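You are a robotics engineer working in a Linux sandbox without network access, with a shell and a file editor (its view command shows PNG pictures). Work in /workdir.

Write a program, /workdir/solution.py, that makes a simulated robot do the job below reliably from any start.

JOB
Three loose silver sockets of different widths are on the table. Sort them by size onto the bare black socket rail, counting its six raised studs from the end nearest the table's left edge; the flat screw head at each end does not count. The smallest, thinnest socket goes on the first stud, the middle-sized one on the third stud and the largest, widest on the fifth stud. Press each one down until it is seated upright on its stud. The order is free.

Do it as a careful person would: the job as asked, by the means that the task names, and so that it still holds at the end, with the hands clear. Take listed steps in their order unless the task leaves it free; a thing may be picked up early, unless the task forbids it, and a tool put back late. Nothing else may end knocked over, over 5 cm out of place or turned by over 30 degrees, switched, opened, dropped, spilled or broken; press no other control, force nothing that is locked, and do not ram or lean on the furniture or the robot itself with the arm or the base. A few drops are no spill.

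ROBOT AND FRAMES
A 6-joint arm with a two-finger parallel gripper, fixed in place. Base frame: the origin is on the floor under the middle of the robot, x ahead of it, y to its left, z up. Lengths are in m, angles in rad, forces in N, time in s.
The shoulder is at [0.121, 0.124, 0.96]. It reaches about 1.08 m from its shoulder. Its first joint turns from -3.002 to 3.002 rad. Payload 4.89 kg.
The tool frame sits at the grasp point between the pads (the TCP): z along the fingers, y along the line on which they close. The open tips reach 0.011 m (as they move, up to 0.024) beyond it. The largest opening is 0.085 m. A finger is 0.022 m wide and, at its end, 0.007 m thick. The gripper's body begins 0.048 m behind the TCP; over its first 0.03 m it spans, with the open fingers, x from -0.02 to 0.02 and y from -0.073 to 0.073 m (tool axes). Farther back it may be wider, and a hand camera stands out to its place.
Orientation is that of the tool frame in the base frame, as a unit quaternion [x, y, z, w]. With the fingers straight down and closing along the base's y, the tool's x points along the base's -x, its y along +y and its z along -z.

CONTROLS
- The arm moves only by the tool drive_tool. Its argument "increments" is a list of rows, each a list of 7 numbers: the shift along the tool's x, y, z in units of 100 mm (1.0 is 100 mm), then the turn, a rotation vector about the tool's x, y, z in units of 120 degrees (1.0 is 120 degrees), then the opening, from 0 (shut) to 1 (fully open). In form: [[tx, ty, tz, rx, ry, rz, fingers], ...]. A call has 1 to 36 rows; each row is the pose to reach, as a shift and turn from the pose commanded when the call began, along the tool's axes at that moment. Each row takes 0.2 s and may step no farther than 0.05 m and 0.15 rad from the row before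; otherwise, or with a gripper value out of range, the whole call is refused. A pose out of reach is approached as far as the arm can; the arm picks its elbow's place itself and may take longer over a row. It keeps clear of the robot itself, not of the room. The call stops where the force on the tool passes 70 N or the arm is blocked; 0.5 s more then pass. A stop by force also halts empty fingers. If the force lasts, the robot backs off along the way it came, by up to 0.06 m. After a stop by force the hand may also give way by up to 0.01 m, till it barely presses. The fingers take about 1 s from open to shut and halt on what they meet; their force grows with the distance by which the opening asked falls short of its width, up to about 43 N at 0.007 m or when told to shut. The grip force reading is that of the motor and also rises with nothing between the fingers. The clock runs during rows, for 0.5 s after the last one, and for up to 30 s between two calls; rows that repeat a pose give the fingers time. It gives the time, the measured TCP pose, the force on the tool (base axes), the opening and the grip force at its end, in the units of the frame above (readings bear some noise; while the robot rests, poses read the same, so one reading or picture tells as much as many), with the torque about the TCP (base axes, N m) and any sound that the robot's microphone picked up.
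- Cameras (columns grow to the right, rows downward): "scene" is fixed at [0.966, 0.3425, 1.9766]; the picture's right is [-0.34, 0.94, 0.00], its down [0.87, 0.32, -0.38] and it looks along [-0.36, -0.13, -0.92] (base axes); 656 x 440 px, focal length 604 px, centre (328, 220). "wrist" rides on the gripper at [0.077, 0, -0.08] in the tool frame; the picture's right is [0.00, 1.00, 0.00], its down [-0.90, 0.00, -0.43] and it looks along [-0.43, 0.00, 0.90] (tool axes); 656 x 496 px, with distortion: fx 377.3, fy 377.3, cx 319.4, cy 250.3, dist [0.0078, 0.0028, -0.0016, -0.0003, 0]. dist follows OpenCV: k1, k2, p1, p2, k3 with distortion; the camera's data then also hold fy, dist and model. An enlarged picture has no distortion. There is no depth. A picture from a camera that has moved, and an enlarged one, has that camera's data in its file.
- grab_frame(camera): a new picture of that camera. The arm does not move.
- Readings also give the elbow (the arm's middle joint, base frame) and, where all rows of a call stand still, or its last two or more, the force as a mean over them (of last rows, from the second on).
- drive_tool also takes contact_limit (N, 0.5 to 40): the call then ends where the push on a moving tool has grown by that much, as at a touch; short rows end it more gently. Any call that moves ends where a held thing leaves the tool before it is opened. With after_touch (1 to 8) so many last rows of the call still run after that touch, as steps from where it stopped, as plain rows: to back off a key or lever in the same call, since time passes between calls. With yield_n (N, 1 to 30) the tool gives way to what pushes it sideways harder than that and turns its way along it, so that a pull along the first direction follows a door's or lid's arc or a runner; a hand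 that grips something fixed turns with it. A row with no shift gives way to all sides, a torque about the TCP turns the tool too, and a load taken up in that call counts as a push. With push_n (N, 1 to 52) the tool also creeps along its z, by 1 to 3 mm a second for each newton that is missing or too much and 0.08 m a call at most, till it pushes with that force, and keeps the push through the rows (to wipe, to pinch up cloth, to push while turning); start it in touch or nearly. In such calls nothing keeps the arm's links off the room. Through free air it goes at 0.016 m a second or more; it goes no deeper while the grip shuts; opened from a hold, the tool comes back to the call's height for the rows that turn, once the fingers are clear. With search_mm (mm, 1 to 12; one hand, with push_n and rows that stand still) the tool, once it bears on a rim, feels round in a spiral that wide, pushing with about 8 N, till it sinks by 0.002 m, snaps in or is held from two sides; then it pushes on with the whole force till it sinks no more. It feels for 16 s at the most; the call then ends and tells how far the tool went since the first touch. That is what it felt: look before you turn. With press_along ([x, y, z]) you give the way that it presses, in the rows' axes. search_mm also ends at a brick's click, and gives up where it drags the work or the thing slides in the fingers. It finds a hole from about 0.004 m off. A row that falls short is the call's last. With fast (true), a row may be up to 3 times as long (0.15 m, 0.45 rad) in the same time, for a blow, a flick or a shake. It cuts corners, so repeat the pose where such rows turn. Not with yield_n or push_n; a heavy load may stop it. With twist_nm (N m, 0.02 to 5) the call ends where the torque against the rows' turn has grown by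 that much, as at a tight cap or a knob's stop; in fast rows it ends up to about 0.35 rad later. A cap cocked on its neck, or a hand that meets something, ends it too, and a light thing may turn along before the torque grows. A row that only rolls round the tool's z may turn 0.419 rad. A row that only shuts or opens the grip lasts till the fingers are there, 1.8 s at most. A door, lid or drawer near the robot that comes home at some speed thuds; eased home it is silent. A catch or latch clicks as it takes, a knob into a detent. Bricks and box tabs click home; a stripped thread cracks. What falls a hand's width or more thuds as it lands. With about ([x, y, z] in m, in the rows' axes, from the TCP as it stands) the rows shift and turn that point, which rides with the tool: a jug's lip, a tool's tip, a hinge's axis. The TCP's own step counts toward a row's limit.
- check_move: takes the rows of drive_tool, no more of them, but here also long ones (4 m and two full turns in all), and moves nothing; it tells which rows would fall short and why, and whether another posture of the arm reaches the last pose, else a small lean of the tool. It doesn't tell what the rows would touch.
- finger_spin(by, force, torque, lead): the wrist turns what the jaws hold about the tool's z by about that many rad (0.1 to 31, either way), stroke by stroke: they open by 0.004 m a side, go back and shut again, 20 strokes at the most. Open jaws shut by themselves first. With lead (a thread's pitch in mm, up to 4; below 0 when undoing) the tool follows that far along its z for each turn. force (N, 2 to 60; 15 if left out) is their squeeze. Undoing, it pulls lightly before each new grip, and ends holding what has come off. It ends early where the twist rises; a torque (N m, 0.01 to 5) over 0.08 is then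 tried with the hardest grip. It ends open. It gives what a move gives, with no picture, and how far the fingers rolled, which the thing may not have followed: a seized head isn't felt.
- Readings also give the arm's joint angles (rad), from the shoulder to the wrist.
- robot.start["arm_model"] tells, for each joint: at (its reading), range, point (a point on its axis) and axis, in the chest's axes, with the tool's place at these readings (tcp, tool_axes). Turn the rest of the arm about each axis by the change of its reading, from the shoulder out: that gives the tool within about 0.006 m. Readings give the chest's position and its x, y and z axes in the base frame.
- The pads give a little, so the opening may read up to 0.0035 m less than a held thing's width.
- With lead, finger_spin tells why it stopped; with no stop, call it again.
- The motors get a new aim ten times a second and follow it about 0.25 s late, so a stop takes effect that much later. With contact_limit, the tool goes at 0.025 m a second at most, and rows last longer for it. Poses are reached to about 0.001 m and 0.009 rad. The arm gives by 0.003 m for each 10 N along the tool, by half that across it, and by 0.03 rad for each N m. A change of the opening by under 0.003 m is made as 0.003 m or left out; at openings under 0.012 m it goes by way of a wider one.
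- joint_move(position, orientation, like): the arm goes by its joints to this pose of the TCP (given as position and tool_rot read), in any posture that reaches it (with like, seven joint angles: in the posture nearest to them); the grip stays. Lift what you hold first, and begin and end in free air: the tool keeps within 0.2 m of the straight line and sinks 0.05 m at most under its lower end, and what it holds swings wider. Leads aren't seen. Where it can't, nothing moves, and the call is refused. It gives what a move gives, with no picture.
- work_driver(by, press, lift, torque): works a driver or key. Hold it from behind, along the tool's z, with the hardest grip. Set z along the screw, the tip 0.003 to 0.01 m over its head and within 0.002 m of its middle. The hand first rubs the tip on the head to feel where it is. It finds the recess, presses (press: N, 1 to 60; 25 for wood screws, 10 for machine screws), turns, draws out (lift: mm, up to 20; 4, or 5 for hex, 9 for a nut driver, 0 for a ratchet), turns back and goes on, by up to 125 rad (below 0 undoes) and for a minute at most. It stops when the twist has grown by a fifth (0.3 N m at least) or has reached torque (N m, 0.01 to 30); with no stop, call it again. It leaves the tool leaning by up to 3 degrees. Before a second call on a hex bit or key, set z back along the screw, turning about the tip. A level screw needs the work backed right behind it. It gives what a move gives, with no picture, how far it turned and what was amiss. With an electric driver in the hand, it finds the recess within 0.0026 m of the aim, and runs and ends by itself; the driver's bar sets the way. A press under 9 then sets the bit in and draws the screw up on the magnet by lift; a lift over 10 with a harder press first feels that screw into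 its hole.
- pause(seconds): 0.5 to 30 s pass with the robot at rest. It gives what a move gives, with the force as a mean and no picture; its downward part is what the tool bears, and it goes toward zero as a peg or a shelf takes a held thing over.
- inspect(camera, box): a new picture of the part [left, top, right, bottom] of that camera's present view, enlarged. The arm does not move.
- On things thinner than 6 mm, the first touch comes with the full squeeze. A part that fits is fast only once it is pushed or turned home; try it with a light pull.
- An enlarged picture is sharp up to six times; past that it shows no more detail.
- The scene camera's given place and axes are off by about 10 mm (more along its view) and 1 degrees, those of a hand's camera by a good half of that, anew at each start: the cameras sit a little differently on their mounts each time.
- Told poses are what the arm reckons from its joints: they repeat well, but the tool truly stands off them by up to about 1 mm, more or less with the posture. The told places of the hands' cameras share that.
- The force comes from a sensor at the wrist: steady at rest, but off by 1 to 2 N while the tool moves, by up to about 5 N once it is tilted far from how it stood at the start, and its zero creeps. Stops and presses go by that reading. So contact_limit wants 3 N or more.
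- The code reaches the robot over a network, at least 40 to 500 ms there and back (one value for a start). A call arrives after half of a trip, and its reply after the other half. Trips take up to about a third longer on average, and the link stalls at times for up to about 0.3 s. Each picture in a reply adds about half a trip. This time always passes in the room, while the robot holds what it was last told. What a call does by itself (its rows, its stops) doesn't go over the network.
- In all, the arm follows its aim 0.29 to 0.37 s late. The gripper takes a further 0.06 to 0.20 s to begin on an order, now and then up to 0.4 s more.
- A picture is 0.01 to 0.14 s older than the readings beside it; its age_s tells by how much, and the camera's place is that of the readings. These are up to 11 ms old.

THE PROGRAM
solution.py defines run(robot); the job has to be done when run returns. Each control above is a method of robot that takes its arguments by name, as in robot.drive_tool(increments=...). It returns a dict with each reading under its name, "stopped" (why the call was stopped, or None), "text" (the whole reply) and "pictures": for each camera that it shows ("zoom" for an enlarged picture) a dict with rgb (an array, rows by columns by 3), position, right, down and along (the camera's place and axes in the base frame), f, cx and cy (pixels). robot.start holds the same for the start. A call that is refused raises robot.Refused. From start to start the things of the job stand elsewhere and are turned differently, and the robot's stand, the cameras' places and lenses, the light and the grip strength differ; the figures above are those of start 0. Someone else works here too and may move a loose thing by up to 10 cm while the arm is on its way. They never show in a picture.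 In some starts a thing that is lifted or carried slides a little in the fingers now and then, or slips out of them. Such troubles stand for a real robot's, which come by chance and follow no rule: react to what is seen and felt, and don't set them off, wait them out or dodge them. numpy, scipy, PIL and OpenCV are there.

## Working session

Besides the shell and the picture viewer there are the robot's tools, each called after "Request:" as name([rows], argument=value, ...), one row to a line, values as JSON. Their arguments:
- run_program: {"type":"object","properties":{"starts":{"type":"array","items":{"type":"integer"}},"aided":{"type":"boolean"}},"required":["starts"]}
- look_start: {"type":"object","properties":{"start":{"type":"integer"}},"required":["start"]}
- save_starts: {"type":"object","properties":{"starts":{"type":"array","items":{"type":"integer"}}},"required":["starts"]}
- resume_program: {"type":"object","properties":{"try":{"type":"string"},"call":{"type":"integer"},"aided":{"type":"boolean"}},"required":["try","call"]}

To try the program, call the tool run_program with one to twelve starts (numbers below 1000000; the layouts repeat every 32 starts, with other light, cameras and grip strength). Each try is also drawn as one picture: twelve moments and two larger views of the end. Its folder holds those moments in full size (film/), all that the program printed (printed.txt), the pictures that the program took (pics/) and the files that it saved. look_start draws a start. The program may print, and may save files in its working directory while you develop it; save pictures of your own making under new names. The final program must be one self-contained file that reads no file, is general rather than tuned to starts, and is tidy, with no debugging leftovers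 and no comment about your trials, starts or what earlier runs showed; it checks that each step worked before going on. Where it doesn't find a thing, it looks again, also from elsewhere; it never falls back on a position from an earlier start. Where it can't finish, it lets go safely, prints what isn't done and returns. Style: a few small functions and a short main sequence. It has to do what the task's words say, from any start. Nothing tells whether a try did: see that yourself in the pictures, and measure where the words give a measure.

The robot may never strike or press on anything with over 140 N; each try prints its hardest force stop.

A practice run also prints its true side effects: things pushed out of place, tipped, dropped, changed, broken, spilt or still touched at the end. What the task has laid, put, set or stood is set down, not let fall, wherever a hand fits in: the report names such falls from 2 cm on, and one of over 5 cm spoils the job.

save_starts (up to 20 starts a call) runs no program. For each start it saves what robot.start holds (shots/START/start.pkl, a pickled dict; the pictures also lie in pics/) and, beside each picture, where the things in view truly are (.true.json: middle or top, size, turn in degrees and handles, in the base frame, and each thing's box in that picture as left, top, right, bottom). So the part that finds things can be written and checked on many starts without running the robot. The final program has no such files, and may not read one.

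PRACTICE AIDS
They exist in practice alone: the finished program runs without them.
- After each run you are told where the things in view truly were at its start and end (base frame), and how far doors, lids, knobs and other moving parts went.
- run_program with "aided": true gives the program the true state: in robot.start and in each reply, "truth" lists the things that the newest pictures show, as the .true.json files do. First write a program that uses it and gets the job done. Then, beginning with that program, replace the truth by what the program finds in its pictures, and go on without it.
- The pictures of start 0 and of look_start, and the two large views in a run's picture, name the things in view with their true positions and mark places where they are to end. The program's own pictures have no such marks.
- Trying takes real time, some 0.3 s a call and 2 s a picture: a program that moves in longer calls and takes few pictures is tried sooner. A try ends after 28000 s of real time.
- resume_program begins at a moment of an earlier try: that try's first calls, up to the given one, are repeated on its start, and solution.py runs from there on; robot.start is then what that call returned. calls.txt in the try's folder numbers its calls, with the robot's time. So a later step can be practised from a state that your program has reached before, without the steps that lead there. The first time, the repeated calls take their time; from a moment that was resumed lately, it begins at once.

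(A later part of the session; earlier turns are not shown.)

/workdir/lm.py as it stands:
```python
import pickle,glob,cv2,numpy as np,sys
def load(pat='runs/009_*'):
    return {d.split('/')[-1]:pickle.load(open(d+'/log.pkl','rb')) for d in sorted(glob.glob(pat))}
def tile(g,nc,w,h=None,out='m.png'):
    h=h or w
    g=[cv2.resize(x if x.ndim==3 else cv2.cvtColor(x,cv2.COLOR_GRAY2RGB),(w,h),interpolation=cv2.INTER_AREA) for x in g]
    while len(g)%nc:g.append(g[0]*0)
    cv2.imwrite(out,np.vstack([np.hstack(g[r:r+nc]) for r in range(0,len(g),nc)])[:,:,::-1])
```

Request:
run_program(starts=[500009,500010,500011,500012,500013,500014,500015,500016,500017,500018])

```text
start 500009: the program ran to its end; ended at 162 s after 128 calls; force stops 0; side effects: none; picture: runs/029_start500009/film.png
truly, at the start (base frame, m): socket middle [0.179, 0.611, 0.732], turned -104.0 degrees; socket stud middle [0.282, 0.862, 0.728], turned 0.0 degrees; socket middle [0.093, 0.766, 0.732], turned -36.0 degrees; socket stud middle [0.348, 0.862, 0.728], turned 0.0 degrees; socket middle [0.268, 0.641, 0.732], turned 94.0 degrees; socket stud middle [0.414, 0.862, 0.728], turned 0.0 degrees; spanner middle [0.12, 0.825, 0.723], turned 3.0 degrees; compressor switch middle [0.062, 0.983, 0.908], turned to 0.0 degrees (shut 0.0, open 90.0); spanner middle [0.13, 0.88, 0.724], turned 8.0 degrees
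truly, at the end (base frame, m): socket middle [0.282, 0.862, 0.742], turned -90.0 degrees; socket stud middle [0.282, 0.862, 0.728], turned 0.0 degrees; socket middle [0.348, 0.862, 0.742], turned -1.0 degrees; socket stud middle [0.348, 0.862, 0.728], turned 0.0 degrees; socket middle [0.414, 0.862, 0.742], turned 90.0 degrees; socket stud middle [0.414, 0.862, 0.728], turned 0.0 degrees; bolt middle [0.405, 0.925, 0.729], turned 35.0 degrees; bolt middle [0.33, 0.925, 0.729], turned 10.0 degrees; nut middle [0.49, 0.855, 0.724], turned 0.0 degrees; nut middle [0.518, 0.861, 0.724], turned 25.0 degrees; nut middle [0.546, 0.867, 0.724], turned 50.0 degrees; air line plug middle [0.505, 0.966, 0.726], turned 0.0 degrees; spanner middle [0.13, 0.88, 0.724], turned 8.0 degrees; spanner middle [0.12, 0.825, 0.723], turned 3.0 degrees; hex key middle [0.57, 0.98, 0.722], turned -50.0 degrees; drain cock middle [0.12, 0.981, 0.741], turned to 0.0 degrees (shut 0.0, open 90.0)
truly, parts that move: compressor switch turns from 0 (shut) to 90 (open) degrees: 0 at the start, 0 to 0 on the way, 0 at the end; drain cock turns from 0 (shut) to 90 (open) degrees: 0 at the start, 0 to 0 on the way, 0 at the end
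All three sockets are seated.

start 500010: the program ran to its end; ended at 167 s after 114 calls; force stops 0; side effects: none; picture: runs/029_start500010/film.png
truly, at the start (base frame, m): socket middle [0.502, 0.307, 0.732], turned 152.0 degrees; socket stud middle [0.738, 0.41, 0.728], turned -45.0 degrees; socket middle [0.431, 0.481, 0.732], turned 119.0 degrees; socket stud middle [0.785, 0.363, 0.728], turned -45.0 degrees; socket middle [0.674, 0.402, 0.732], turned 108.0 degrees; socket stud middle [0.832, 0.317, 0.728], turned -45.0 degrees; spanner middle [0.598, 0.498, 0.723], turned -42.0 degrees; spanner middle [0.644, 0.53, 0.724], turned -37.0 degrees
truly, at the end (base frame, m): socket middle [0.738, 0.41, 0.742], turned 135.0 degrees; socket stud middle [0.738, 0.41, 0.728], turned -45.0 degrees; socket middle [0.785, 0.363, 0.742], turned 135.0 degrees; socket stud middle [0.785, 0.363, 0.728], turned -45.0 degrees; socket middle [0.832, 0.317, 0.742], turned 135.0 degrees; socket stud middle [0.832, 0.317, 0.728], turned -45.0 degrees; bolt middle [0.83, 0.393, 0.729], turned -35.0 degrees; air valve lever middle [0.837, 0.479, 0.927], turned to 0.0 degrees (shut 0.0, open 90.0); bolt middle [0.883, 0.34, 0.729], turned -10.0 degrees; nut middle [0.894, 0.231, 0.724], turned -45.0 degrees; nut middle [0.918, 0.215, 0.724], turned -20.0 degrees; air line plug middle [0.969, 0.326, 0.726], turned -45.0 degrees; nut middle [0.942, 0.199, 0.724], turned 5.0 degrees; spanner middle [0.644, 0.53, 0.724], turned -37.0 degrees; hex key middle [1.025, 0.29, 0.722], turned -95.0 degrees; spanner middle [0.598, 0.498, 0.723], turned -42.0 degrees
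truly, parts that move: air valve lever turns from 0 (shut) to 90 (open) degrees: 0 at the start, 0 to 0 on the way, 0 at the end; drain cock turns from 0 (shut) to 90 (open) degrees: 0 at the start, 0 to 0 on the way, 0 at the end
All three sockets are seated.

start 500011: the program ran to its end; ended at 183 s after 126 calls; force stops 0; side effects: none; picture: runs/029_start500011/film.png
truly, at the start (base frame, m): socket middle [0.116, 0.692, 0.732], turned 47.0 degrees; socket stud middle [0.182, 0.862, 0.728], turned 0.0 degrees; socket middle [0.097, 0.771, 0.732], turned -110.0 degrees; socket stud middle [0.248, 0.862, 0.728], turned 0.0 degrees; socket middle [0.23, 0.787, 0.732], turned -153.0 degrees; socket stud middle [0.314, 0.862, 0.728], turned 0.0 degrees
truly, at the end (base frame, m): socket middle [0.182, 0.862, 0.742], turned 91.0 degrees; socket stud middle [0.182, 0.862, 0.728], turned 0.0 degrees; socket middle [0.248, 0.862, 0.742], turned -101.0 degrees; socket stud middle [0.248, 0.862, 0.728], turned 0.0 degrees; socket middle [0.314, 0.862, 0.742], turned 175.0 degrees; socket stud middle [0.314, 0.862, 0.728], turned 0.0 degrees; bolt middle [0.265, 0.915, 0.729], turned 10.0 degrees; bolt middle [0.34, 0.915, 0.729], turned 35.0 degrees; air valve lever middle [0.203, 0.98, 0.927], turned to 0.0 degrees (shut 0.0, open 90.0); nut middle [0.425, 0.845, 0.724], turned 0.0 degrees; nut middle [0.453, 0.851, 0.724], turned 25.0 degrees; pressure knob middle [0.12, 1.027, 0.962], turned to 135.0 degrees (shut 0.0, open 270.0); hex key middle [0.47, 0.98, 0.722], turned -50.0 degrees; spanner middle [0.03, 0.88, 0.724], turned 8.0 degrees; spanner middle [0.02, 0.825, 0.723], turned 3.0 degrees; drain cock middle [0.02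, 0.981, 0.741], turned to 0.0 degrees (shut 0.0, open 90.0)
truly, parts that move: air valve lever turns from 0 (shut) to 90 (open) degrees: 0 at the start, 0 to 0 on the way, 0 at the end; pressure knob turns from 0 (shut) to 270 (open) degrees: 135 at the start, 135 to 135 on the way, 135 at the end; compressor switch turns from 0 (shut) to 90 (open) degrees: 0 at the start, 0 to 0 on the way, 0 at the end; safety valve ring slides from 0 (shut) to 8 (open) mm: -0 at the start, -0 to -0 on the way, -0 at the end; drain cock turns from 0 (shut) to 90 (open) degrees: 0 at the start, 0 to 0 on the way, 0 at the end
All three sockets are seated.

start 500012: the program ran to its end; ended at 159 s after 121 calls; force stops 0; side effects: none; picture: runs/029_start500012/film.png
truly, at the start (base frame, m): socket middle [0.257, 0.645, 0.732], turned 65.0 degrees; socket stud middle [0.232, 0.862, 0.728], turned 0.0 degrees; socket middle [0.075, 0.7, 0.732], turned -133.0 degrees; socket stud middle [0.298, 0.862, 0.728], turned 0.0 degrees; socket middle [0.278, 0.772, 0.732], turned -20.0 degrees; socket stud middle [0.364, 0.862, 0.728], turned 0.0 degrees
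truly, at the end (base frame, m): socket middle [0.232, 0.862, 0.742], turned 90.0 degrees; socket stud middle [0.232, 0.862, 0.728], turned 0.0 degrees; socket middle [0.298, 0.862, 0.742], turned 180.0 degrees; socket stud middle [0.298, 0.862, 0.728], turned 0.0 degrees; socket middle [0.364, 0.862, 0.742], turned 1.0 degrees; socket stud middle [0.364, 0.862, 0.728], turned 0.0 degrees; bolt middle [0.355, 0.9, 0.729], turned 35.0 degrees; bolt middle [0.28, 0.9, 0.729], turned 10.0 degrees; air valve lever middle [0.253, 0.98, 0.927], turned to 0.0 degrees (shut 0.0, open 90.0); nut middle [0.44, 0.83, 0.724], turned 0.0 degrees; nut middle [0.468, 0.836, 0.724], turned 25.0 degrees; nut middle [0.496, 0.842, 0.724], turned 50.0 degrees; air line plug middle [0.455, 0.966, 0.726], turned 0.0 degrees; spanner middle [0.08, 0.88, 0.724], turned 8.0 degrees; hex key middle [0.52, 0.98, 0.722], turned -50.0 degrees; spanner middle [0.07, 0.825, 0.723], turned 3.0 degrees
truly, parts that move: air valve lever turns from 0 (shut) to 90 (open) degrees: 0 at the start, 0 to 0 on the way, 0 at the end
All three sockets are seated.

start 500013: the program ran to its end; ended at 160 s after 119 calls; force stops 0; side effects: none; picture: runs/029_start500013/film.png
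truly, at the start (base frame, m): socket middle [0.121, 0.67, 0.732], turned -75.0 degrees; socket stud middle [0.182, 0.862, 0.728], turned 0.0 degrees; socket middle [0.054, 0.685, 0.732], turned 151.0 degrees; socket stud middle [0.248, 0.862, 0.728], turned 0.0 degrees; socket middle [0.143, 0.787, 0.732], turned 85.0 degrees; socket stud middle [0.314, 0.862, 0.728], turned 0.0 degrees
truly, at the end (base frame, m): socket middle [0.182, 0.862, 0.742], turned -89.0 degrees; socket stud middle [0.182, 0.862, 0.728], turned 0.0 degrees; socket middle [0.248, 0.862, 0.742], turned -180.0 degrees; socket stud middle [0.248, 0.862, 0.728], turned 0.0 degrees; socket middle [0.314, 0.862, 0.742], turned 91.0 degrees; socket stud middle [0.314, 0.862, 0.728], turned 0.0 degrees; bolt middle [0.267, 0.915, 0.729], turned 10.0 degrees; bolt middle [0.342, 0.915, 0.729], turned 35.0 degrees; air valve lever middle [0.203, 0.98, 0.927], turned to 0.0 degrees (shut 0.0, open 90.0); nut middle [0.427, 0.845, 0.724], turned 0.0 degrees; air line plug middle [0.405, 0.966, 0.726], turned 0.0 degrees; nut middle [0.455, 0.851, 0.724], turned 25.0 degrees; nut middle [0.483, 0.857, 0.724], turned 50.0 degrees; pressure knob middle [0.12, 1.027, 0.962], turned to 135.0 degrees (shut 0.0, open 270.0); hex key middle [0.47, 0.98, 0.722], turned -50.0 degrees; spanner middle [0.03, 0.88, 0.724], turned 8.0 degrees
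truly, parts that move: air valve lever turns from 0 (shut) to 90 (open) degrees: 0 at the start, 0 to 0 on the way, 0 at the end; pressure knob turns from 0 (shut) to 270 (open) degrees: 135 at the start, 135 to 135 on the way, 135 at the end; compressor switch turns from 0 (shut) to 90 (open) degrees: 0 at the start, 0 to 0 on the way, 0 at the end; safety valve ring slides from 0 (shut) to 8 (open) mm: -0 at the start, -0 to -0 on the way, -0 at the end; drain cock turns from 0 (shut) to 90 (open) degrees: 0 at the start, 0 to 0 on the way, 0 at the end
All three sockets are seated.

start 500014: the program ran to its end; ended at 156 s after 123 calls; force stops 0; side effects: none; picture: runs/029_start500014/film.png
truly, at the start (base frame, m): socket middle [0.257, 0.569, 0.732], turned -26.0 degrees; socket stud middle [0.232, 0.762, 0.728], turned 0.0 degrees; socket middle [0.213, 0.596, 0.732], turned -155.0 degrees; socket stud middle [0.298, 0.762, 0.728], turned 0.0 degrees; socket middle [0.273, 0.617, 0.732], turned 31.0 degrees; socket stud middle [0.364, 0.762, 0.728], turned 0.0 degrees
truly, at the end (base frame, m): socket middle [0.232, 0.762, 0.742], turned -1.0 degrees; socket stud middle [0.232, 0.762, 0.728], turned 0.0 degrees; socket middle [0.298, 0.762, 0.742], turned -180.0 degrees; socket stud middle [0.298, 0.762, 0.728], turned 0.0 degrees; socket middle [0.364, 0.762, 0.742], turned 1.0 degrees; socket stud middle [0.364, 0.762, 0.728], turned 0.0 degrees; air valve lever middle [0.253, 0.88, 0.927], turned to 0.0 degrees (shut 0.0, open 90.0); bolt middle [0.355, 0.836, 0.729], turned 35.0 degrees; bolt middle [0.28, 0.836, 0.729], turned 10.0 degrees; nut middle [0.44, 0.766, 0.724], turned 0.0 degrees; nut middle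 [0.468, 0.772, 0.724], turned 25.0 degrees; nut middle [0.496, 0.778, 0.724], turned 50.0 degrees; air line plug middle [0.455, 0.866, 0.726], turned 0.0 degrees; pressure knob middle [0.17, 0.927, 0.962], turned to 135.0 degrees (shut 0.0, open 270.0); spanner middle [0.08, 0.78, 0.724], turned 8.0 degrees; spanner middle [0.07, 0.725, 0.723], turned 3.0 degrees
truly, parts that move: air valve lever turns from 0 (shut) to 90 (open) degrees: 0 at the start, 0 to 0 on the way, 0 at the end; pressure knob turns from 0 (shut) to 270 (open) degrees: 135 at the start, 135 to 135 on the way, 135 at the end; compressor switch turns from 0 (shut) to 90 (open) degrees: 0 at the start, 0 to 0 on the way, 0 at the end; safety valve ring slides from 0 (shut) to 8 (open) mm: -0 at the start, -0 to -0 on the way, -0 at the end; drain cock turns from 0 (shut) to 90 (open) degrees: 0 at the start, 0 to 0 on the way, 0 at the end
All three sockets are seated.

start 500015: the program ran to its end; ended at 181 s after 119 calls; force stops 0; side effects: none; picture: runs/029_start500015/film.png
truly, at the start (base frame, m): socket middle [0.176, 0.505, 0.732], turned 133.0 degrees; socket stud middle [0.182, 0.762, 0.728], turned 0.0 degrees; socket middle [0.069, 0.55, 0.732], turned 22.0 degrees; socket stud middle [0.248, 0.762, 0.728], turned 0.0 degrees; socket middle [0.213, 0.703, 0.732], turned 28.0 degrees; socket stud middle [0.314, 0.762, 0.728], turned 0.0 degrees; spanner middle [0.02, 0.725, 0.723], turned 3.0 degrees; compressor switch middle [-0.038, 0.883, 0.908], turned to 0.0 degrees (shut 0.0, open 90.0)
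truly, at the end (base frame, m): socket middle [0.182, 0.762, 0.742], turned 89.0 degrees; socket stud middle [0.182, 0.762, 0.728], turned 0.0 degrees; socket middle [0.248, 0.762, 0.742], turned 0.0 degrees; socket stud middle [0.248, 0.762, 0.728], turned 0.0 degrees; socket middle [0.314, 0.762, 0.742], turned -1.0 degrees; socket stud middle [0.314, 0.762, 0.728], turned 0.0 degrees; bolt middle [0.273, 0.815, 0.729], turned 10.0 degrees; bolt middle [0.348, 0.815, 0.729], turned 35.0 degrees; air valve lever middle [0.203, 0.88, 0.927], turned to 0.0 degrees (shut 0.0, open 90.0); nut middle [0.433, 0.745, 0.724], turned 0.0 degrees; nut middle [0.461, 0.751, 0.724], turned 25.0 degrees; pressure knob middle [0.12, 0.927, 0.962], turned to 135.0 degrees (shut 0.0, open 270.0); spanner middle [0.03, 0.78, 0.724], turned 8.0 degrees; hex key middle [0.47, 0.88, 0.722], turned -50.0 degrees; spanner middle [0.02, 0.725, 0.723], turned 3.0 degrees; drain cock middle [0.02, 0.881, 0.741], turned to 0.0 degrees (shut 0.0, open 90.0)
truly, parts that move: compressor switch turns from 0 (shut) to 90 (open) degrees: 0 at the start, 0 to 0 on the way, 0 at the end; air valve lever turns from 0 (shut) to 90 (open) degrees: 0 at the start, 0 to 0 on the way, 0 at the end; pressure knob turns from 0 (shut) to 270 (open) degrees: 135 at the start, 135 to 135 on the way, 135 at the end; drain cock turns from 0 (shut) to 90 (open) degrees: 0 at the start, 0 to 0 on the way, 0 at the end
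All three sockets are seated.

start 500016: the program ran to its end; ended at 176 s after 121 calls; force stops 0; side effects: none; picture: runs/029_start500016/film.png
truly, at the start (base frame, m): socket middle [0.423, 0.341, 0.732], turned 65.0 degrees; socket stud middle [0.703, 0.445, 0.728], turned -45.0 degrees; socket middle [0.38, 0.407, 0.732], turned -70.0 degrees; socket stud middle [0.75, 0.399, 0.728], turned -45.0 degrees; socket middle [0.61, 0.383, 0.732], turned 165.0 degrees; socket stud middle [0.796, 0.352, 0.728], turned -45.0 degrees; spanner middle [0.562, 0.534, 0.723], turned -42.0 degrees; nut middle [0.863, 0.262, 0.724], turned -45.0 degrees; air valve lever middle [0.801, 0.514, 0.927], turned to 0.0 degrees (shut 0.0, open 90.0); bolt middle [0.799, 0.424, 0.729], turned -35.0 degrees
truly, at the end (base frame, m): socket middle [0.703, 0.445, 0.742], turned 45.0 degrees; socket stud middle [0.703, 0.445, 0.728], turned -45.0 degrees; socket middle [0.75, 0.399, 0.742], turned -45.0 degrees; socket stud middle [0.75, 0.399, 0.728], turned -45.0 degrees; socket middle [0.796, 0.352, 0.742], turned 135.0 degrees; socket stud middle [0.796, 0.352, 0.728], turned -45.0 degrees; bolt middle [0.799, 0.424, 0.729], turned -35.0 degrees; bolt middle [0.852, 0.371, 0.729], turned -10.0 degrees; air valve lever middle [0.801, 0.514, 0.927], turned to 0.0 degrees (shut 0.0, open 90.0); nut middle [0.863, 0.262, 0.724], turned -45.0 degrees; air line plug middle [0.934, 0.361, 0.726], turned -45.0 degrees; nut middle [0.887, 0.246, 0.724], turned -20.0 degrees; pressure knob middle [0.776, 0.606, 0.962], turned to 135.0 degrees (shut 0.0, open 270.0); spanner middle [0.608, 0.566, 0.724], turned -37.0 degrees; hex key middle [0.99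, 0.325, 0.722], turned -95.0 degrees; spanner middle [0.562, 0.534, 0.723], turned -42.0 degrees
truly, parts that move: air valve lever turns from 0 (shut) to 90 (open) degrees: 0 at the start, 0 to 0 on the way, 0 at the end; pressure knob turns from 0 (shut) to 270 (open) degrees: 135 at the start, 135 to 135 on the way, 135 at the end; compressor switch turns from 0 (shut) to 90 (open) degrees: 0 at the start, 0 to 0 on the way, 0 at the end; drain cock turns from 0 (shut) to 90 (open) degrees: 0 at the start, 0 to 0 on the way, 0 at the end
All three sockets are seated.

start 500017: the program ran to its end; ended at 172 s after 119 calls; force stops 0; side effects: none; picture: runs/029_start500017/film.png
truly, at the start (base frame, m): socket middle [0.195, 0.519, 0.732], turned -138.0 degrees; socket stud middle [0.282, 0.812, 0.728], turned 0.0 degrees; socket middle [0.07, 0.565, 0.732], turned 65.0 degrees; socket stud middle [0.348, 0.812, 0.728], turned 0.0 degrees; socket middle [0.3, 0.593, 0.732], turned -151.0 degrees; socket stud middle [0.414, 0.812, 0.728], turned 0.0 degrees
truly, at the end (base frame, m): socket middle [0.282, 0.812, 0.742], turned 180.0 degrees; socket stud middle [0.282, 0.812, 0.728], turned 0.0 degrees; socket middle [0.348, 0.812, 0.742], turned 96.0 degrees; socket stud middle [0.348, 0.812, 0.728], turned 0.0 degrees; socket middle [0.414, 0.812, 0.742], turned 180.0 degrees; socket stud middle [0.414, 0.812, 0.728], turned 0.0 degrees; bolt middle [0.378, 0.865, 0.729], turned 10.0 degrees; bolt middle [0.453, 0.865, 0.729], turned 35.0 degrees; air valve lever middle [0.303, 0.93, 0.927], turned to 0.0 degrees (shut 0.0, open 90.0); nut middle [0.538, 0.795, 0.724], turned 0.0 degrees; air line plug middle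 [0.505, 0.916, 0.726], turned 0.0 degrees; nut middle [0.566, 0.801, 0.724], turned 25.0 degrees; nut middle [0.594, 0.807, 0.724], turned 50.0 degrees; spanner middle [0.13, 0.83, 0.724], turned 8.0 degrees; hex key middle [0.57, 0.93, 0.722], turned -50.0 degrees; spanner middle [0.12, 0.775, 0.723], turned 3.0 degrees
truly, parts that move: air valve lever turns from 0 (shut) to 90 (open) degrees: 0 at the start, 0 to 0 on the way, 0 at the end; drain cock turns from 0 (shut) to 90 (open) degrees: 0 at the start, 0 to 0 on the way, 0 at the end
All three sockets are seated.

start 500018: the program ran to its end; ended at 202 s after 123 calls; force stops 0; side effects: none; picture: runs/029_start500018/film.png
truly, at the start (base frame, m): socket middle [0.316, 0.543, 0.732], turned 118.0 degrees; socket stud middle [0.282, 0.812, 0.728], turned 0.0 degrees; socket middle [0.165, 0.673, 0.732], turned 154.0 degrees; socket stud middle [0.348, 0.812, 0.728], turned 0.0 degrees; socket middle [0.346, 0.616, 0.732], turned 48.0 degrees; socket stud middle [0.414, 0.812, 0.728], turned 0.0 degrees
truly, at the end (base frame, m): socket middle [0.282, 0.812, 0.742], turned 89.0 degrees; socket stud middle [0.282, 0.812, 0.728], turned 0.0 degrees; socket middle [0.348, 0.812, 0.742], turned -180.0 degrees; socket stud middle [0.348, 0.812, 0.728], turned 0.0 degrees; socket middle [0.414, 0.812, 0.742], turned 84.0 degrees; socket stud middle [0.414, 0.812, 0.728], turned 0.0 degrees; bolt middle [0.373, 0.865, 0.729], turned 10.0 degrees; bolt middle [0.448, 0.865, 0.729], turned 35.0 degrees; air valve lever middle [0.303, 0.93, 0.927], turned to 0.0 degrees (shut 0.0, open 90.0); nut middle [0.533, 0.795, 0.724], turned 0.0 degrees; air line plug middle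 [0.505, 0.916, 0.726], turned 0.0 degrees; nut middle [0.561, 0.801, 0.724], turned 25.0 degrees; pressure knob middle [0.22, 0.977, 0.962], turned to 135.0 degrees (shut 0.0, open 270.0); spanner middle [0.13, 0.83, 0.724], turned 8.0 degrees; spanner middle [0.12, 0.775, 0.723], turned 3.0 degrees; hex key middle [0.57, 0.93, 0.722], turned -50.0 degrees
truly, parts that move: air valve lever turns from 0 (shut) to 90 (open) degrees: 0 at the start, 0 to 0 on the way, 0 at the end; pressure knob turns from 0 (shut) to 270 (open) degrees: 135 at the start, 135 to 135 on the way, 135 at the end; compressor switch turns from 0 (shut) to 90 (open) degrees: 0 at the start, 0 to 0 on the way, 0 at the end; drain cock turns from 0 (shut) to 90 (open) degrees: 0 at the start, 0 to 0 on the way, 0 at the end
All three sockets are seated.
```

Request:
run_program(starts=[600019,600020,600021,600022,600023,600024,600025,600026,600027,600028])

```text
start 600019: the program ran to its end; ended at 166 s after 122 calls; force stops 0; side effects: none; picture: runs/030_start600019/film.png
truly, at the start (base frame, m): socket middle [0.114, 0.629, 0.732], turned 159.0 degrees; socket stud middle [0.232, 0.812, 0.728], turned 0.0 degrees; socket middle [0.06, 0.689, 0.732], turned -86.0 degrees; socket stud middle [0.298, 0.812, 0.728], turned 0.0 degrees; socket middle [0.285, 0.709, 0.732], turned 130.0 degrees; socket stud middle [0.364, 0.812, 0.728], turned 0.0 degrees; spanner middle [0.07, 0.775, 0.723], turned 3.0 degrees; compressor switch middle [0.012, 0.933, 0.908], turned to 0.0 degrees (shut 0.0, open 90.0); spanner middle [0.08, 0.83, 0.724], turned 8.0 degrees; drain cock middle [0.07, 0.931, 0.741], turned to 0.0 degrees (shut 0.0, open 90.0); pressure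 knob middle [0.17, 0.977, 0.962], turned to 135.0 degrees (shut 0.0, open 270.0); air valve lever middle [0.253, 0.93, 0.927], turned to 0.0 degrees (shut 0.0, open 90.0)
truly, at the end (base frame, m): socket middle [0.232, 0.812, 0.742], turned -180.0 degrees; socket stud middle [0.232, 0.812, 0.728], turned 0.0 degrees; socket middle [0.298, 0.812, 0.742], turned -91.0 degrees; socket stud middle [0.298, 0.812, 0.728], turned 0.0 degrees; socket middle [0.364, 0.812, 0.742], turned 90.0 degrees; socket stud middle [0.364, 0.812, 0.728], turned 0.0 degrees; bolt middle [0.355, 0.865, 0.729], turned 35.0 degrees; bolt middle [0.28, 0.865, 0.729], turned 10.0 degrees; air valve lever middle [0.253, 0.93, 0.927], turned to 0.0 degrees (shut 0.0, open 90.0); nut middle [0.44, 0.795, 0.724], turned 0.0 degrees; nut middle [0.468, 0.801, 0.724], turned 25.0 degrees; nut middle [0.496, 0.807, 0.724], turned 50.0 degrees; pressure knob middle [0.17, 0.977, 0.962], turned to 135.0 degrees (shut 0.0, open 270.0); spanner middle [0.08, 0.83, 0.724], turned 8.0 degrees; hex key middle [0.52, 0.93, 0.722], turned -50.0 degrees; spanner middle [0.07, 0.775, 0.723], turned 3.0 degrees
truly, parts that move: compressor switch turns from 0 (shut) to 90 (open) degrees: 0 at the start, 0 to 0 on the way, 0 at the end; drain cock turns from 0 (shut) to 90 (open) degrees: 0 at the start, 0 to 0 on the way, 0 at the end; pressure knob turns from 0 (shut) to 270 (open) degrees: 135 at the start, 135 to 135 on the way, 135 at the end; air valve lever turns from 0 (shut) to 90 (open) degrees: 0 at the start, 0 to 0 on the way, 0 at the end
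All three sockets are seated.

start 600020: the program ran to its end; ended at 178 s after 127 calls; force stops 0; side effects: none; picture: runs/030_start600020/film.png
truly, at the start (base frame, m): socket middle [0.278, 0.642, 0.732], turned 149.0 degrees; socket stud middle [0.282, 0.862, 0.728], turned 0.0 degrees; socket middle [0.14, 0.719, 0.732], turned 164.0 degrees; socket stud middle [0.348, 0.862, 0.728], turned 0.0 degrees; socket middle [0.344, 0.696, 0.732], turned 146.0 degrees; socket stud middle [0.414, 0.862, 0.728], turned 0.0 degrees; spanner middle [0.12, 0.825, 0.723], turned 3.0 degrees; spanner middle [0.13, 0.88, 0.724], turned 8.0 degrees; compressor switch middle [0.062, 0.983, 0.908], turned to 0.0 degrees (shut 0.0, open 90.0); air valve lever middle [0.303, 0.98, 0.927], turned to 0.0 degrees (shut 0.0, open 90.0); safety valve ring middle [0.09, 1.027, 0.979], slid to -0.0 (shut 0.0, open 0.008); pressure knob middle [0.22, 1.027, 0.962], turned to 135.0 degrees (shut 0.0, open 270.0); drain cock middle [0.12, 0.981, 0.741], turned to 0.0 degrees (shut 0.0, open 90.0); bolt middle [0.351, 0.915, 0.729], turned 10.0 degrees
truly, at the end (base frame, m): socket middle [0.282, 0.862, 0.742], turned -180.0 degrees; socket stud middle [0.282, 0.862, 0.728], turned 0.0 degrees; socket middle [0.348, 0.862, 0.742], turned 180.0 degrees; socket stud middle [0.348, 0.862, 0.728], turned 0.0 degrees; socket middle [0.414, 0.862, 0.742], turned 180.0 degrees; socket stud middle [0.414, 0.862, 0.728], turned 0.0 degrees; bolt middle [0.351, 0.915, 0.729], turned 10.0 degrees; air valve lever middle [0.303, 0.98, 0.927], turned to 0.0 degrees (shut 0.0, open 90.0); bolt middle [0.426, 0.915, 0.729], turned 35.0 degrees; nut middle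 [0.511, 0.845, 0.724], turned 0.0 degrees; nut middle [0.539, 0.851, 0.724], turned 25.0 degrees; nut middle [0.567, 0.857, 0.724], turned 50.0 degrees; pressure knob middle [0.22, 1.027, 0.962], turned to 135.0 degrees (shut 0.0, open 270.0); spanner middle [0.13, 0.88, 0.724], turned 8.0 degrees; hex key middle [0.57, 0.98, 0.722], turned -50.0 degrees; spanner middle [0.12, 0.825, 0.723], turned 3.0 degrees
truly, parts that move: compressor switch turns from 0 (shut) to 90 (open) degrees: 0 at the start, 0 to 0 on the way, 0 at the end; air valve lever turns from 0 (shut) to 90 (open) degrees: 0 at the start, 0 to 0 on the way, 0 at the end; safety valve ring slides from 0 (shut) to 8 (open) mm: -0 at the start, -0 to -0 on the way, -0 at the end; pressure knob turns from 0 (shut) to 270 (open) degrees: 135 at the start, 135 to 135 on the way, 135 at the end; drain cock turns from 0 (shut) to 90 (open) degrees: 0 at the start, 0 to 0 on the way, 0 at the end
All three sockets are seated.

start 600021: the program ran to its end; ended at 175 s after 119 calls; force stops 0; side effects: none; picture: runs/030_start600021/film.png
truly, at the start (base frame, m): socket middle [0.474, 0.419, 0.732], turned -161.0 degrees; socket stud middle [0.738, 0.41, 0.728], turned -45.0 degrees; socket middle [0.465, 0.525, 0.732], turned -101.0 degrees; socket stud middle [0.785, 0.364, 0.728], turned -45.0 degrees; socket middle [0.684, 0.391, 0.732], turned 84.0 degrees; socket stud middle [0.831, 0.317, 0.728], turned -45.0 degrees; spanner middle [0.597, 0.499, 0.723], turned -42.0 degrees
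truly, at the end (base frame, m): socket middle [0.738, 0.41, 0.742], turned -133.0 degrees; socket stud middle [0.738, 0.41, 0.728], turned -45.0 degrees; socket middle [0.785, 0.364, 0.742], turned -140.0 degrees; socket stud middle [0.785, 0.364, 0.728], turned -45.0 degrees; socket middle [0.831, 0.317, 0.742], turned 46.0 degrees; socket stud middle [0.831, 0.317, 0.728], turned -45.0 degrees; air valve lever middle [0.836, 0.479, 0.927], turned to 0.0 degrees (shut 0.0, open 90.0); bolt middle [0.87, 0.368, 0.729], turned -10.0 degrees; bolt middle [0.817, 0.421, 0.729], turned -35.0 degrees; nut middle [0.88, 0.258, 0.724], turned -45.0 degrees; nut middle [0.904, 0.243, 0.724], turned -20.0 degrees; nut middle [0.928, 0.227, 0.724], turned 5.0 degrees; spanner middle [0.643, 0.531, 0.724], turned -37.0 degrees; hex key middle [1.025, 0.29, 0.722], turned -95.0 degrees; spanner middle [0.597, 0.499, 0.723], turned -42.0 degrees; drain cock middle [0.707, 0.609, 0.741], turned to 0.0 degrees (shut 0.0, open 90.0)
truly, parts that move: air valve lever turns from 0 (shut) to 90 (open) degrees: 0 at the start, 0 to 0 on the way, 0 at the end; drain cock turns from 0 (shut) to 90 (open) degrees: 0 at the start, 0 to 0 on the way, 0 at the end; compressor switch turns from 0 (shut) to 90 (open) degrees: 0 at the start, 0 to 0 on the way, 0 at the end
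All three sockets are seated.

start 600022: the program ran to its end; ended at 178 s after 121 calls; force stops 0; side effects: none; picture: runs/030_start600022/film.png
truly, at the start (base frame, m): socket middle [0.161, 0.571, 0.732], turned 127.0 degrees; socket stud middle [0.232, 0.762, 0.728], turned 0.0 degrees; socket middle [0.045, 0.639, 0.732], turned -81.0 degrees; socket stud middle [0.298, 0.762, 0.728], turned 0.0 degrees; socket middle [0.207, 0.618, 0.732], turned -99.0 degrees; socket stud middle [0.364, 0.762, 0.728], turned 0.0 degrees
truly, at the end (base frame, m): socket middle [0.232, 0.762, 0.742], turned 91.0 degrees; socket stud middle [0.232, 0.762, 0.728], turned 0.0 degrees; socket middle [0.298, 0.762, 0.742], turned -90.0 degrees; socket stud middle [0.298, 0.762, 0.728], turned 0.0 degrees; socket middle [0.364, 0.762, 0.742], turned -90.0 degrees; socket stud middle [0.364, 0.762, 0.728], turned 0.0 degrees; bolt middle [0.315, 0.815, 0.729], turned 10.0 degrees; bolt middle [0.39, 0.815, 0.729], turned 35.0 degrees; air valve lever middle [0.253, 0.88, 0.927], turned to 0.0 degrees (shut 0.0, open 90.0); nut middle [0.475, 0.745, 0.724], turned 0.0 degrees; air line plug middle [0.455, 0.866, 0.726], turned 0.0 degrees; nut middle [0.503, 0.751, 0.724], turned 25.0 degrees; pressure knob middle [0.17, 0.927, 0.962], turned to 135.0 degrees (shut 0.0, open 270.0); spanner middle [0.08, 0.78, 0.724], turned 8.0 degrees; hex key middle [0.52, 0.88, 0.722], turned -50.0 degrees; spanner middle [0.07, 0.725, 0.723], turned 3.0 degrees
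truly, parts that move: air valve lever turns from 0 (shut) to 90 (open) degrees: 0 at the start, 0 to 0 on the way, 0 at the end; pressure knob turns from 0 (shut) to 270 (open) degrees: 135 at the start, 135 to 135 on the way, 135 at the end; drain cock turns from 0 (shut) to 90 (open) degrees: 0 at the start, 0 to 0 on the way, 0 at the end
All three sockets are seated.

start 600023: the program ran to its end; ended at 157 s after 121 calls; force stops 0; side effects: none; picture: runs/030_start600023/film.png
truly, at the start (base frame, m): socket middle [0.514, 0.403, 0.732], turned 128.0 degrees; socket stud middle [0.773, 0.446, 0.728], turned -45.0 degrees; socket middle [0.528, 0.582, 0.732], turned -43.0 degrees; socket stud middle [0.82, 0.399, 0.728], turned -45.0 degrees; socket middle [0.65, 0.373, 0.732], turned -99.0 degrees; socket stud middle [0.867, 0.352, 0.728], turned -45.0 degrees
truly, at the end (base frame, m): socket middle [0.773, 0.446, 0.742], turned 134.0 degrees; socket stud middle [0.773, 0.446, 0.728], turned -45.0 degrees; socket middle [0.82, 0.399, 0.742], turned -49.0 degrees; socket stud middle [0.82, 0.399, 0.728], turned -45.0 degrees; socket middle [0.867, 0.352, 0.742], turned -134.0 degrees; socket stud middle [0.867, 0.352, 0.728], turned -45.0 degrees; bolt middle [0.91, 0.408, 0.729], turned -10.0 degrees; bolt middle [0.857, 0.461, 0.729], turned -35.0 degrees; air valve lever middle [0.872, 0.515, 0.927], turned to 0.0 degrees (shut 0.0, open 90.0); nut middle [0.921, 0.299, 0.724], turned -45.0 degrees; nut middle [0.945, 0.283, 0.724], turned -20.0 degrees; nut middle [0.969, 0.268, 0.724], turned 5.0 degrees; air line plug middle [1.005, 0.362, 0.726], turned -45.0 degrees; pressure knob middle [0.846, 0.606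, 0.962], turned to 135.0 degrees (shut 0.0, open 270.0); spanner middle [0.679, 0.566, 0.724], turned -37.0 degrees; spanner middle [0.633, 0.534, 0.723], turned -42.0 degrees
truly, parts that move: air valve lever turns from 0 (shut) to 90 (open) degrees: 0 at the start, 0 to 0 on the way, 0 at the end; pressure knob turns from 0 (shut) to 270 (open) degrees: 135 at the start, 135 to 135 on the way, 135 at the end; compressor switch turns from 0 (shut) to 90 (open) degrees: 0 at the start, 0 to 0 on the way, 0 at the end; safety valve ring slides from 0 (shut) to 8 (open) mm: -0 at the start, -0 to -0 on the way, -0 at the end; drain cock turns from 0 (shut) to 90 (open) degrees: 0 at the start, 0 to 0 on the way, 0 at the end
All three sockets are seated.

start 600024: the program ran to its end; ended at 162 s after 121 calls; force stops 0; side effects: none; picture: runs/030_start600024/film.png
truly, at the start (base frame, m): socket stud middle [0.703, 0.446, 0.728], turned -45.0 degrees; socket middle [0.459, 0.534, 0.732], turned 74.0 degrees; socket stud middle [0.749, 0.399, 0.728], turned -45.0 degrees; socket middle [0.622, 0.354, 0.732], turned -14.0 degrees; socket stud middle [0.796, 0.352, 0.728], turned -45.0 degrees
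truly, at the end (base frame, m): socket middle [0.703, 0.446, 0.742], turned -135.0 degrees; socket stud middle [0.703, 0.446, 0.728], turned -45.0 degrees; socket middle [0.749, 0.399, 0.742], turned 45.0 degrees; socket stud middle [0.749, 0.399, 0.728], turned -45.0 degrees; socket middle [0.796, 0.352, 0.742], turned -45.0 degrees; socket stud middle [0.796, 0.352, 0.728], turned -45.0 degrees; bolt middle [0.792, 0.432, 0.729], turned -35.0 degrees; bolt middle [0.845, 0.379, 0.729], turned -10.0 degrees; air valve lever middle [0.801, 0.515, 0.927], turned to 0.0 degrees (shut 0.0, open 90.0); nut middle [0.855, 0.269, 0.724], turned -45.0 degrees; nut middle [0.88, 0.253, 0.724], turned -20.0 degrees; air line plug middle [0.934, 0.362, 0.726], turned -45.0 degrees; nut middle [0.904, 0.238, 0.724], turned 5.0 degrees; pressure knob middle [0.775, 0.606, 0.962], turned to 135.0 degrees (shut 0.0, open 270.0); spanner middle [0.608, 0.566, 0.724], turned -37.0 degrees; hex key middle [0.99, 0.326, 0.722], turned -95.0 degrees
truly, parts that move: air valve lever turns from 0 (shut) to 90 (open) degrees: 0 at the start, 0 to 0 on the way, 0 at the end; pressure knob turns from 0 (shut) to 270 (open) degrees: 135 at the start, 135 to 135 on the way, 135 at the end; compressor switch turns from 0 (shut) to 90 (open) degrees: 0 at the start, 0 to 0 on the way, 0 at the end; safety valve ring slides from 0 (shut) to 8 (open) mm: -0 at the start, -0 to -0 on the way, -0 at the end; drain cock turns from 0 (shut) to 90 (open) degrees: 0 at the start, 0 to 0 on the way, 0 at the end
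All three sockets are seated.

start 600025: the program ran to its end; ended at 174 s after 125 calls; force stops 0; side effects: none; picture: runs/030_start600025/film.png
truly, at the start (base frame, m): socket middle [0.267, 0.624, 0.732], turned -177.0 degrees; socket stud middle [0.282, 0.812, 0.728], turned 0.0 degrees; socket middle [0.206, 0.662, 0.732], turned -60.0 degrees; socket stud middle [0.348, 0.812, 0.728], turned 0.0 degrees; socket middle [0.446, 0.706, 0.732], turned 150.0 degrees; socket stud middle [0.414, 0.812, 0.728], turned 0.0 degrees
truly, at the end (base frame, m): socket middle [0.282, 0.812, 0.742], turned 173.0 degrees; socket stud middle [0.282, 0.812, 0.728], turned 0.0 degrees; socket middle [0.348, 0.812, 0.742], turned -90.0 degrees; socket stud middle [0.348, 0.812, 0.728], turned 0.0 degrees; socket middle [0.414, 0.812, 0.742], turned -180.0 degrees; socket stud middle [0.414, 0.812, 0.728], turned 0.0 degrees; bolt middle [0.373, 0.865, 0.729], turned 10.0 degrees; bolt middle [0.448, 0.865, 0.729], turned 35.0 degrees; air valve lever middle [0.303, 0.93, 0.927], turned to 0.0 degrees (shut 0.0, open 90.0); nut middle [0.533, 0.795, 0.724], turned 0.0 degrees; air line plug middle [0.505, 0.916, 0.726], turned 0.0 degrees; nut middle [0.561, 0.801, 0.724], turned 25.0 degrees; nut middle [0.589, 0.807, 0.724], turned 50.0 degrees; pressure knob middle [0.22, 0.977, 0.962], turned to 135.0 degrees (shut 0.0, open 270.0); hex key middle [0.57, 0.93, 0.722], turned -50.0 degrees; spanner middle [0.13, 0.83, 0.724], turned 8.0 degrees
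truly, parts that move: air valve lever turns from 0 (shut) to 90 (open) degrees: 0 at the start, 0 to 0 on the way, 0 at the end; pressure knob turns from 0 (shut) to 270 (open) degrees: 135 at the start, 135 to 135 on the way, 135 at the end; compressor switch turns from 0 (shut) to 90 (open) degrees: 0 at the start, 0 to 0 on the way, 0 at the end; safety valve ring slides from 0 (shut) to 8 (open) mm: -0 at the start, -0 to -0 on the way, -0 at the end; drain cock turns from 0 (shut) to 90 (open) degrees: 0 at the start, 0 to 0 on the way, 0 at the end
All three sockets are seated.

start 600026: the program ran to its end; ended at 160 s after 126 calls; force stops 0; side effects: none; picture: runs/030_start600026/film.png
truly, at the start (base frame, m): socket middle [0.245, 0.595, 0.732], turned 151.0 degrees; socket stud middle [0.282, 0.812, 0.728], turned 0.0 degrees; socket middle [0.192, 0.691, 0.732], turned -99.0 degrees; socket stud middle [0.348, 0.812, 0.728], turned 0.0 degrees; socket middle [0.368, 0.659, 0.732], turned 24.0 degrees; socket stud middle [0.414, 0.812, 0.728], turned 0.0 degrees; compressor switch middle [0.062, 0.933, 0.908], turned to 0.0 degrees (shut 0.0, open 90.0); spanner middle [0.12, 0.775, 0.723], turned 3.0 degrees
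truly, at the end (base frame, m): socket middle [0.282, 0.812, 0.742], turned 174.0 degrees; socket stud middle [0.282, 0.812, 0.728], turned 0.0 degrees; socket middle [0.348, 0.812, 0.742], turned -95.0 degrees; socket stud middle [0.348, 0.812, 0.728], turned 0.0 degrees; socket middle [0.414, 0.812, 0.742], turned 0.0 degrees; socket stud middle [0.414, 0.812, 0.728], turned 0.0 degrees; bolt middle [0.372, 0.865, 0.729], turned 10.0 degrees; bolt middle [0.447, 0.865, 0.729], turned 35.0 degrees; air valve lever middle [0.303, 0.93, 0.927], turned to 0.0 degrees (shut 0.0, open 90.0); nut middle [0.532, 0.795, 0.724], turned 0.0 degrees; air line plug middle [0.505, 0.916, 0.726], turned 0.0 degrees; nut middle [0.56, 0.801, 0.724], turned 25.0 degrees; pressure knob middle [0.22, 0.977, 0.962], turned to 135.0 degrees (shut 0.0, open 270.0); spanner middle [0.13, 0.83, 0.724], turned 8.0 degrees; nut middle [0.588, 0.807, 0.724], turned 50.0 degrees; spanner middle [0.12, 0.775, 0.723], turned 3.0 degrees
truly, parts that move: compressor switch turns from 0 (shut) to 90 (open) degrees: 0 at the start, 0 to 0 on the way, 0 at the end; air valve lever turns from 0 (shut) to 90 (open) degrees: 0 at the start, 0 to 0 on the way, 0 at the end; pressure knob turns from 0 (shut) to 270 (open) degrees: 135 at the start, 135 to 135 on the way, 135 at the end; drain cock turns from 0 (shut) to 90 (open) degrees: 0 at the start, 0 to 0 on the way, 0 at the end; safety valve ring slides from 0 (shut) to 8 (open) mm: -0 at the start, -0 to -0 on the way, -0 at the end
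All three sockets are seated.

start 600027: the program ran to its end; ended at 173 s after 119 calls; force stops 0; side effects: none; picture: runs/030_start600027/film.png
truly, at the start (base frame, m): socket middle [0.193, 0.589, 0.732], turned -113.0 degrees; socket stud middle [0.232, 0.762, 0.728], turned 0.0 degrees; socket middle [0.033, 0.617, 0.732], turned -129.0 degrees; socket stud middle [0.298, 0.762, 0.728], turned 0.0 degrees; socket middle [0.287, 0.662, 0.732], turned 137.0 degrees; socket stud middle [0.364, 0.762, 0.728], turned 0.0 degrees; compressor switch middle [0.012, 0.883, 0.908], turned to 0.0 degrees (shut 0.0, open 90.0); safety valve ring middle [0.04, 0.927, 0.979], slid to -0.0 (shut 0.0, open 0.008); spanner middle [0.07, 0.725, 0.723], turned 3.0 degrees; spanner middle [0.08, 0.78, 0.724], turned 8.0 degrees; pressure knob middle [0.17, 0.927, 0.962], turned to 135.0 degrees (shut 0.0, open 270.0); air valve lever middle [0.253, 0.88, 0.927], turned to 0.0 degrees (shut 0.0, open 90.0); drain cock middle [0.07, 0.881, 0.741], turned to 0.0 degrees (shut 0.0, open 90.0)
truly, at the end (base frame, m): socket middle [0.232, 0.762, 0.742], turned -95.0 degrees; socket stud middle [0.232, 0.762, 0.728], turned 0.0 degrees; socket middle [0.298, 0.762, 0.742], turned -90.0 degrees; socket stud middle [0.298, 0.762, 0.728], turned 0.0 degrees; socket middle [0.364, 0.762, 0.742], turned 94.0 degrees; socket stud middle [0.364, 0.762, 0.728], turned 0.0 degrees; bolt middle [0.327, 0.815, 0.729], turned 10.0 degrees; air valve lever middle [0.253, 0.88, 0.927], turned to 0.0 degrees (shut 0.0, open 90.0); bolt middle [0.402, 0.815, 0.729], turned 35.0 degrees; nut middle [0.487, 0.745, 0.724], turned 0.0 degrees; air line plug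 middle [0.455, 0.866, 0.726], turned 0.0 degrees; nut middle [0.515, 0.751, 0.724], turned 25.0 degrees; pressure knob middle [0.17, 0.927, 0.962], turned to 135.0 degrees (shut 0.0, open 270.0); hex key middle [0.52, 0.88, 0.722], turned -50.0 degrees; spanner middle [0.08, 0.78, 0.724], turned 8.0 degrees; spanner middle [0.07, 0.725, 0.723], turned 3.0 degrees
truly, parts that move: compressor switch turns from 0 (shut) to 90 (open) degrees: 0 at the start, 0 to 0 on the way, 0 at the end; safety valve ring slides from 0 (shut) to 8 (open) mm: -0 at the start, -0 to -0 on the way, -0 at the end; pressure knob turns from 0 (shut) to 270 (open) degrees: 135 at the start, 135 to 135 on the way, 135 at the end; air valve lever turns from 0 (shut) to 90 (open) degrees: 0 at the start, 0 to 0 on the way, 0 at the end; drain cock turns from 0 (shut) to 90 (open) degrees: 0 at the start, 0 to 0 on the way, 0 at the end
All three sockets are seated.

start 600028: the program ran to its end; ended at 184 s after 118 calls; force stops 0; side effects: none; picture: runs/030_start600028/film.png
truly, at the start (base frame, m): socket middle [0.047, 0.613, 0.732], turned 39.0 degrees; socket stud middle [0.182, 0.862, 0.728], turned 0.0 degrees; socket middle [0.015, 0.735, 0.732], turned 47.0 degrees; socket stud middle [0.248, 0.862, 0.728], turned 0.0 degrees; socket middle [0.234, 0.736, 0.732], turned -45.0 degrees; socket stud middle [0.314, 0.862, 0.728], turned 0.0 degrees
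truly, at the end (base frame, m): socket middle [0.182, 0.862, 0.742], turned 0.0 degrees; socket stud middle [0.182, 0.862, 0.728], turned 0.0 degrees; socket middle [0.248, 0.862, 0.742], turned 90.0 degrees; socket stud middle [0.248, 0.862, 0.728], turned 0.0 degrees; socket middle [0.314, 0.862, 0.742], turned 0.0 degrees; socket stud middle [0.314, 0.862, 0.728], turned 0.0 degrees; bolt middle [0.258, 0.915, 0.729], turned 10.0 degrees; bolt middle [0.333, 0.915, 0.729], turned 35.0 degrees; air valve lever middle [0.203, 0.98, 0.927], turned to 0.0 degrees (shut 0.0, open 90.0); nut middle [0.418, 0.845, 0.724], turned 0.0 degrees; nut middle [0.446, 0.851, 0.724], turned 25.0 degrees; air line plug middle [0.405, 0.966, 0.726], turned 0.0 degrees; nut middle [0.474, 0.857, 0.724], turned 50.0 degrees; spanner middle [0.03, 0.88, 0.724], turned 8.0 degrees; hex key middle [0.47, 0.98, 0.722], turned -50.0 degrees; spanner middle [0.02, 0.825, 0.723], turned 3.0 degrees
truly, parts that move: air valve lever turns from 0 (shut) to 90 (open) degrees: 0 at the start, 0 to 0 on the way, 0 at the end
All three sockets are seated.
```

```bash
cd /workdir; cmp solution.py runs/030_start600028/solution.py && cmp solution.py runs/028_start410013/solution.py && echo same; python3 - <<'E'
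import glob,cv2,numpy as np
from lm import tile
g=[]
for d in sorted(glob.glob('runs/030_*'))+['runs/029_start500011','runs/029_start500009']:
    im=cv2.imread(d+'/film.png')[:,:,::-1]; c=im[720:880,770:1150].copy(); c=cv2.resize(c,(608,256)); cv2.putText(c,d[-6:],(5,25),0,0.8,(255,0,0),2)
    p=sorted(glob.glob(d+'/pics/*zoom*.png'))[-3:]
    z=np.hstack([cv2.resize(cv2.imread(q)[:,:,::-1],(202,170)) for q in p]); z=cv2.resize(z,(608,170)); cv2.putText(z,d[-6:]+'  studs 1, 3, 5',(5,20),0,0.6,(255,255,0),2)
    g.append(z)
tile(g,3,608,170)
E
cat runs/028_*/printed.txt runs/029_*/printed.txt runs/030_*/printed.txt | sort | uniq -c; grep -c -i "snap" runs/030_start600028/calls.txt
```

```text
same
     32 All three sockets are seated.
0
```

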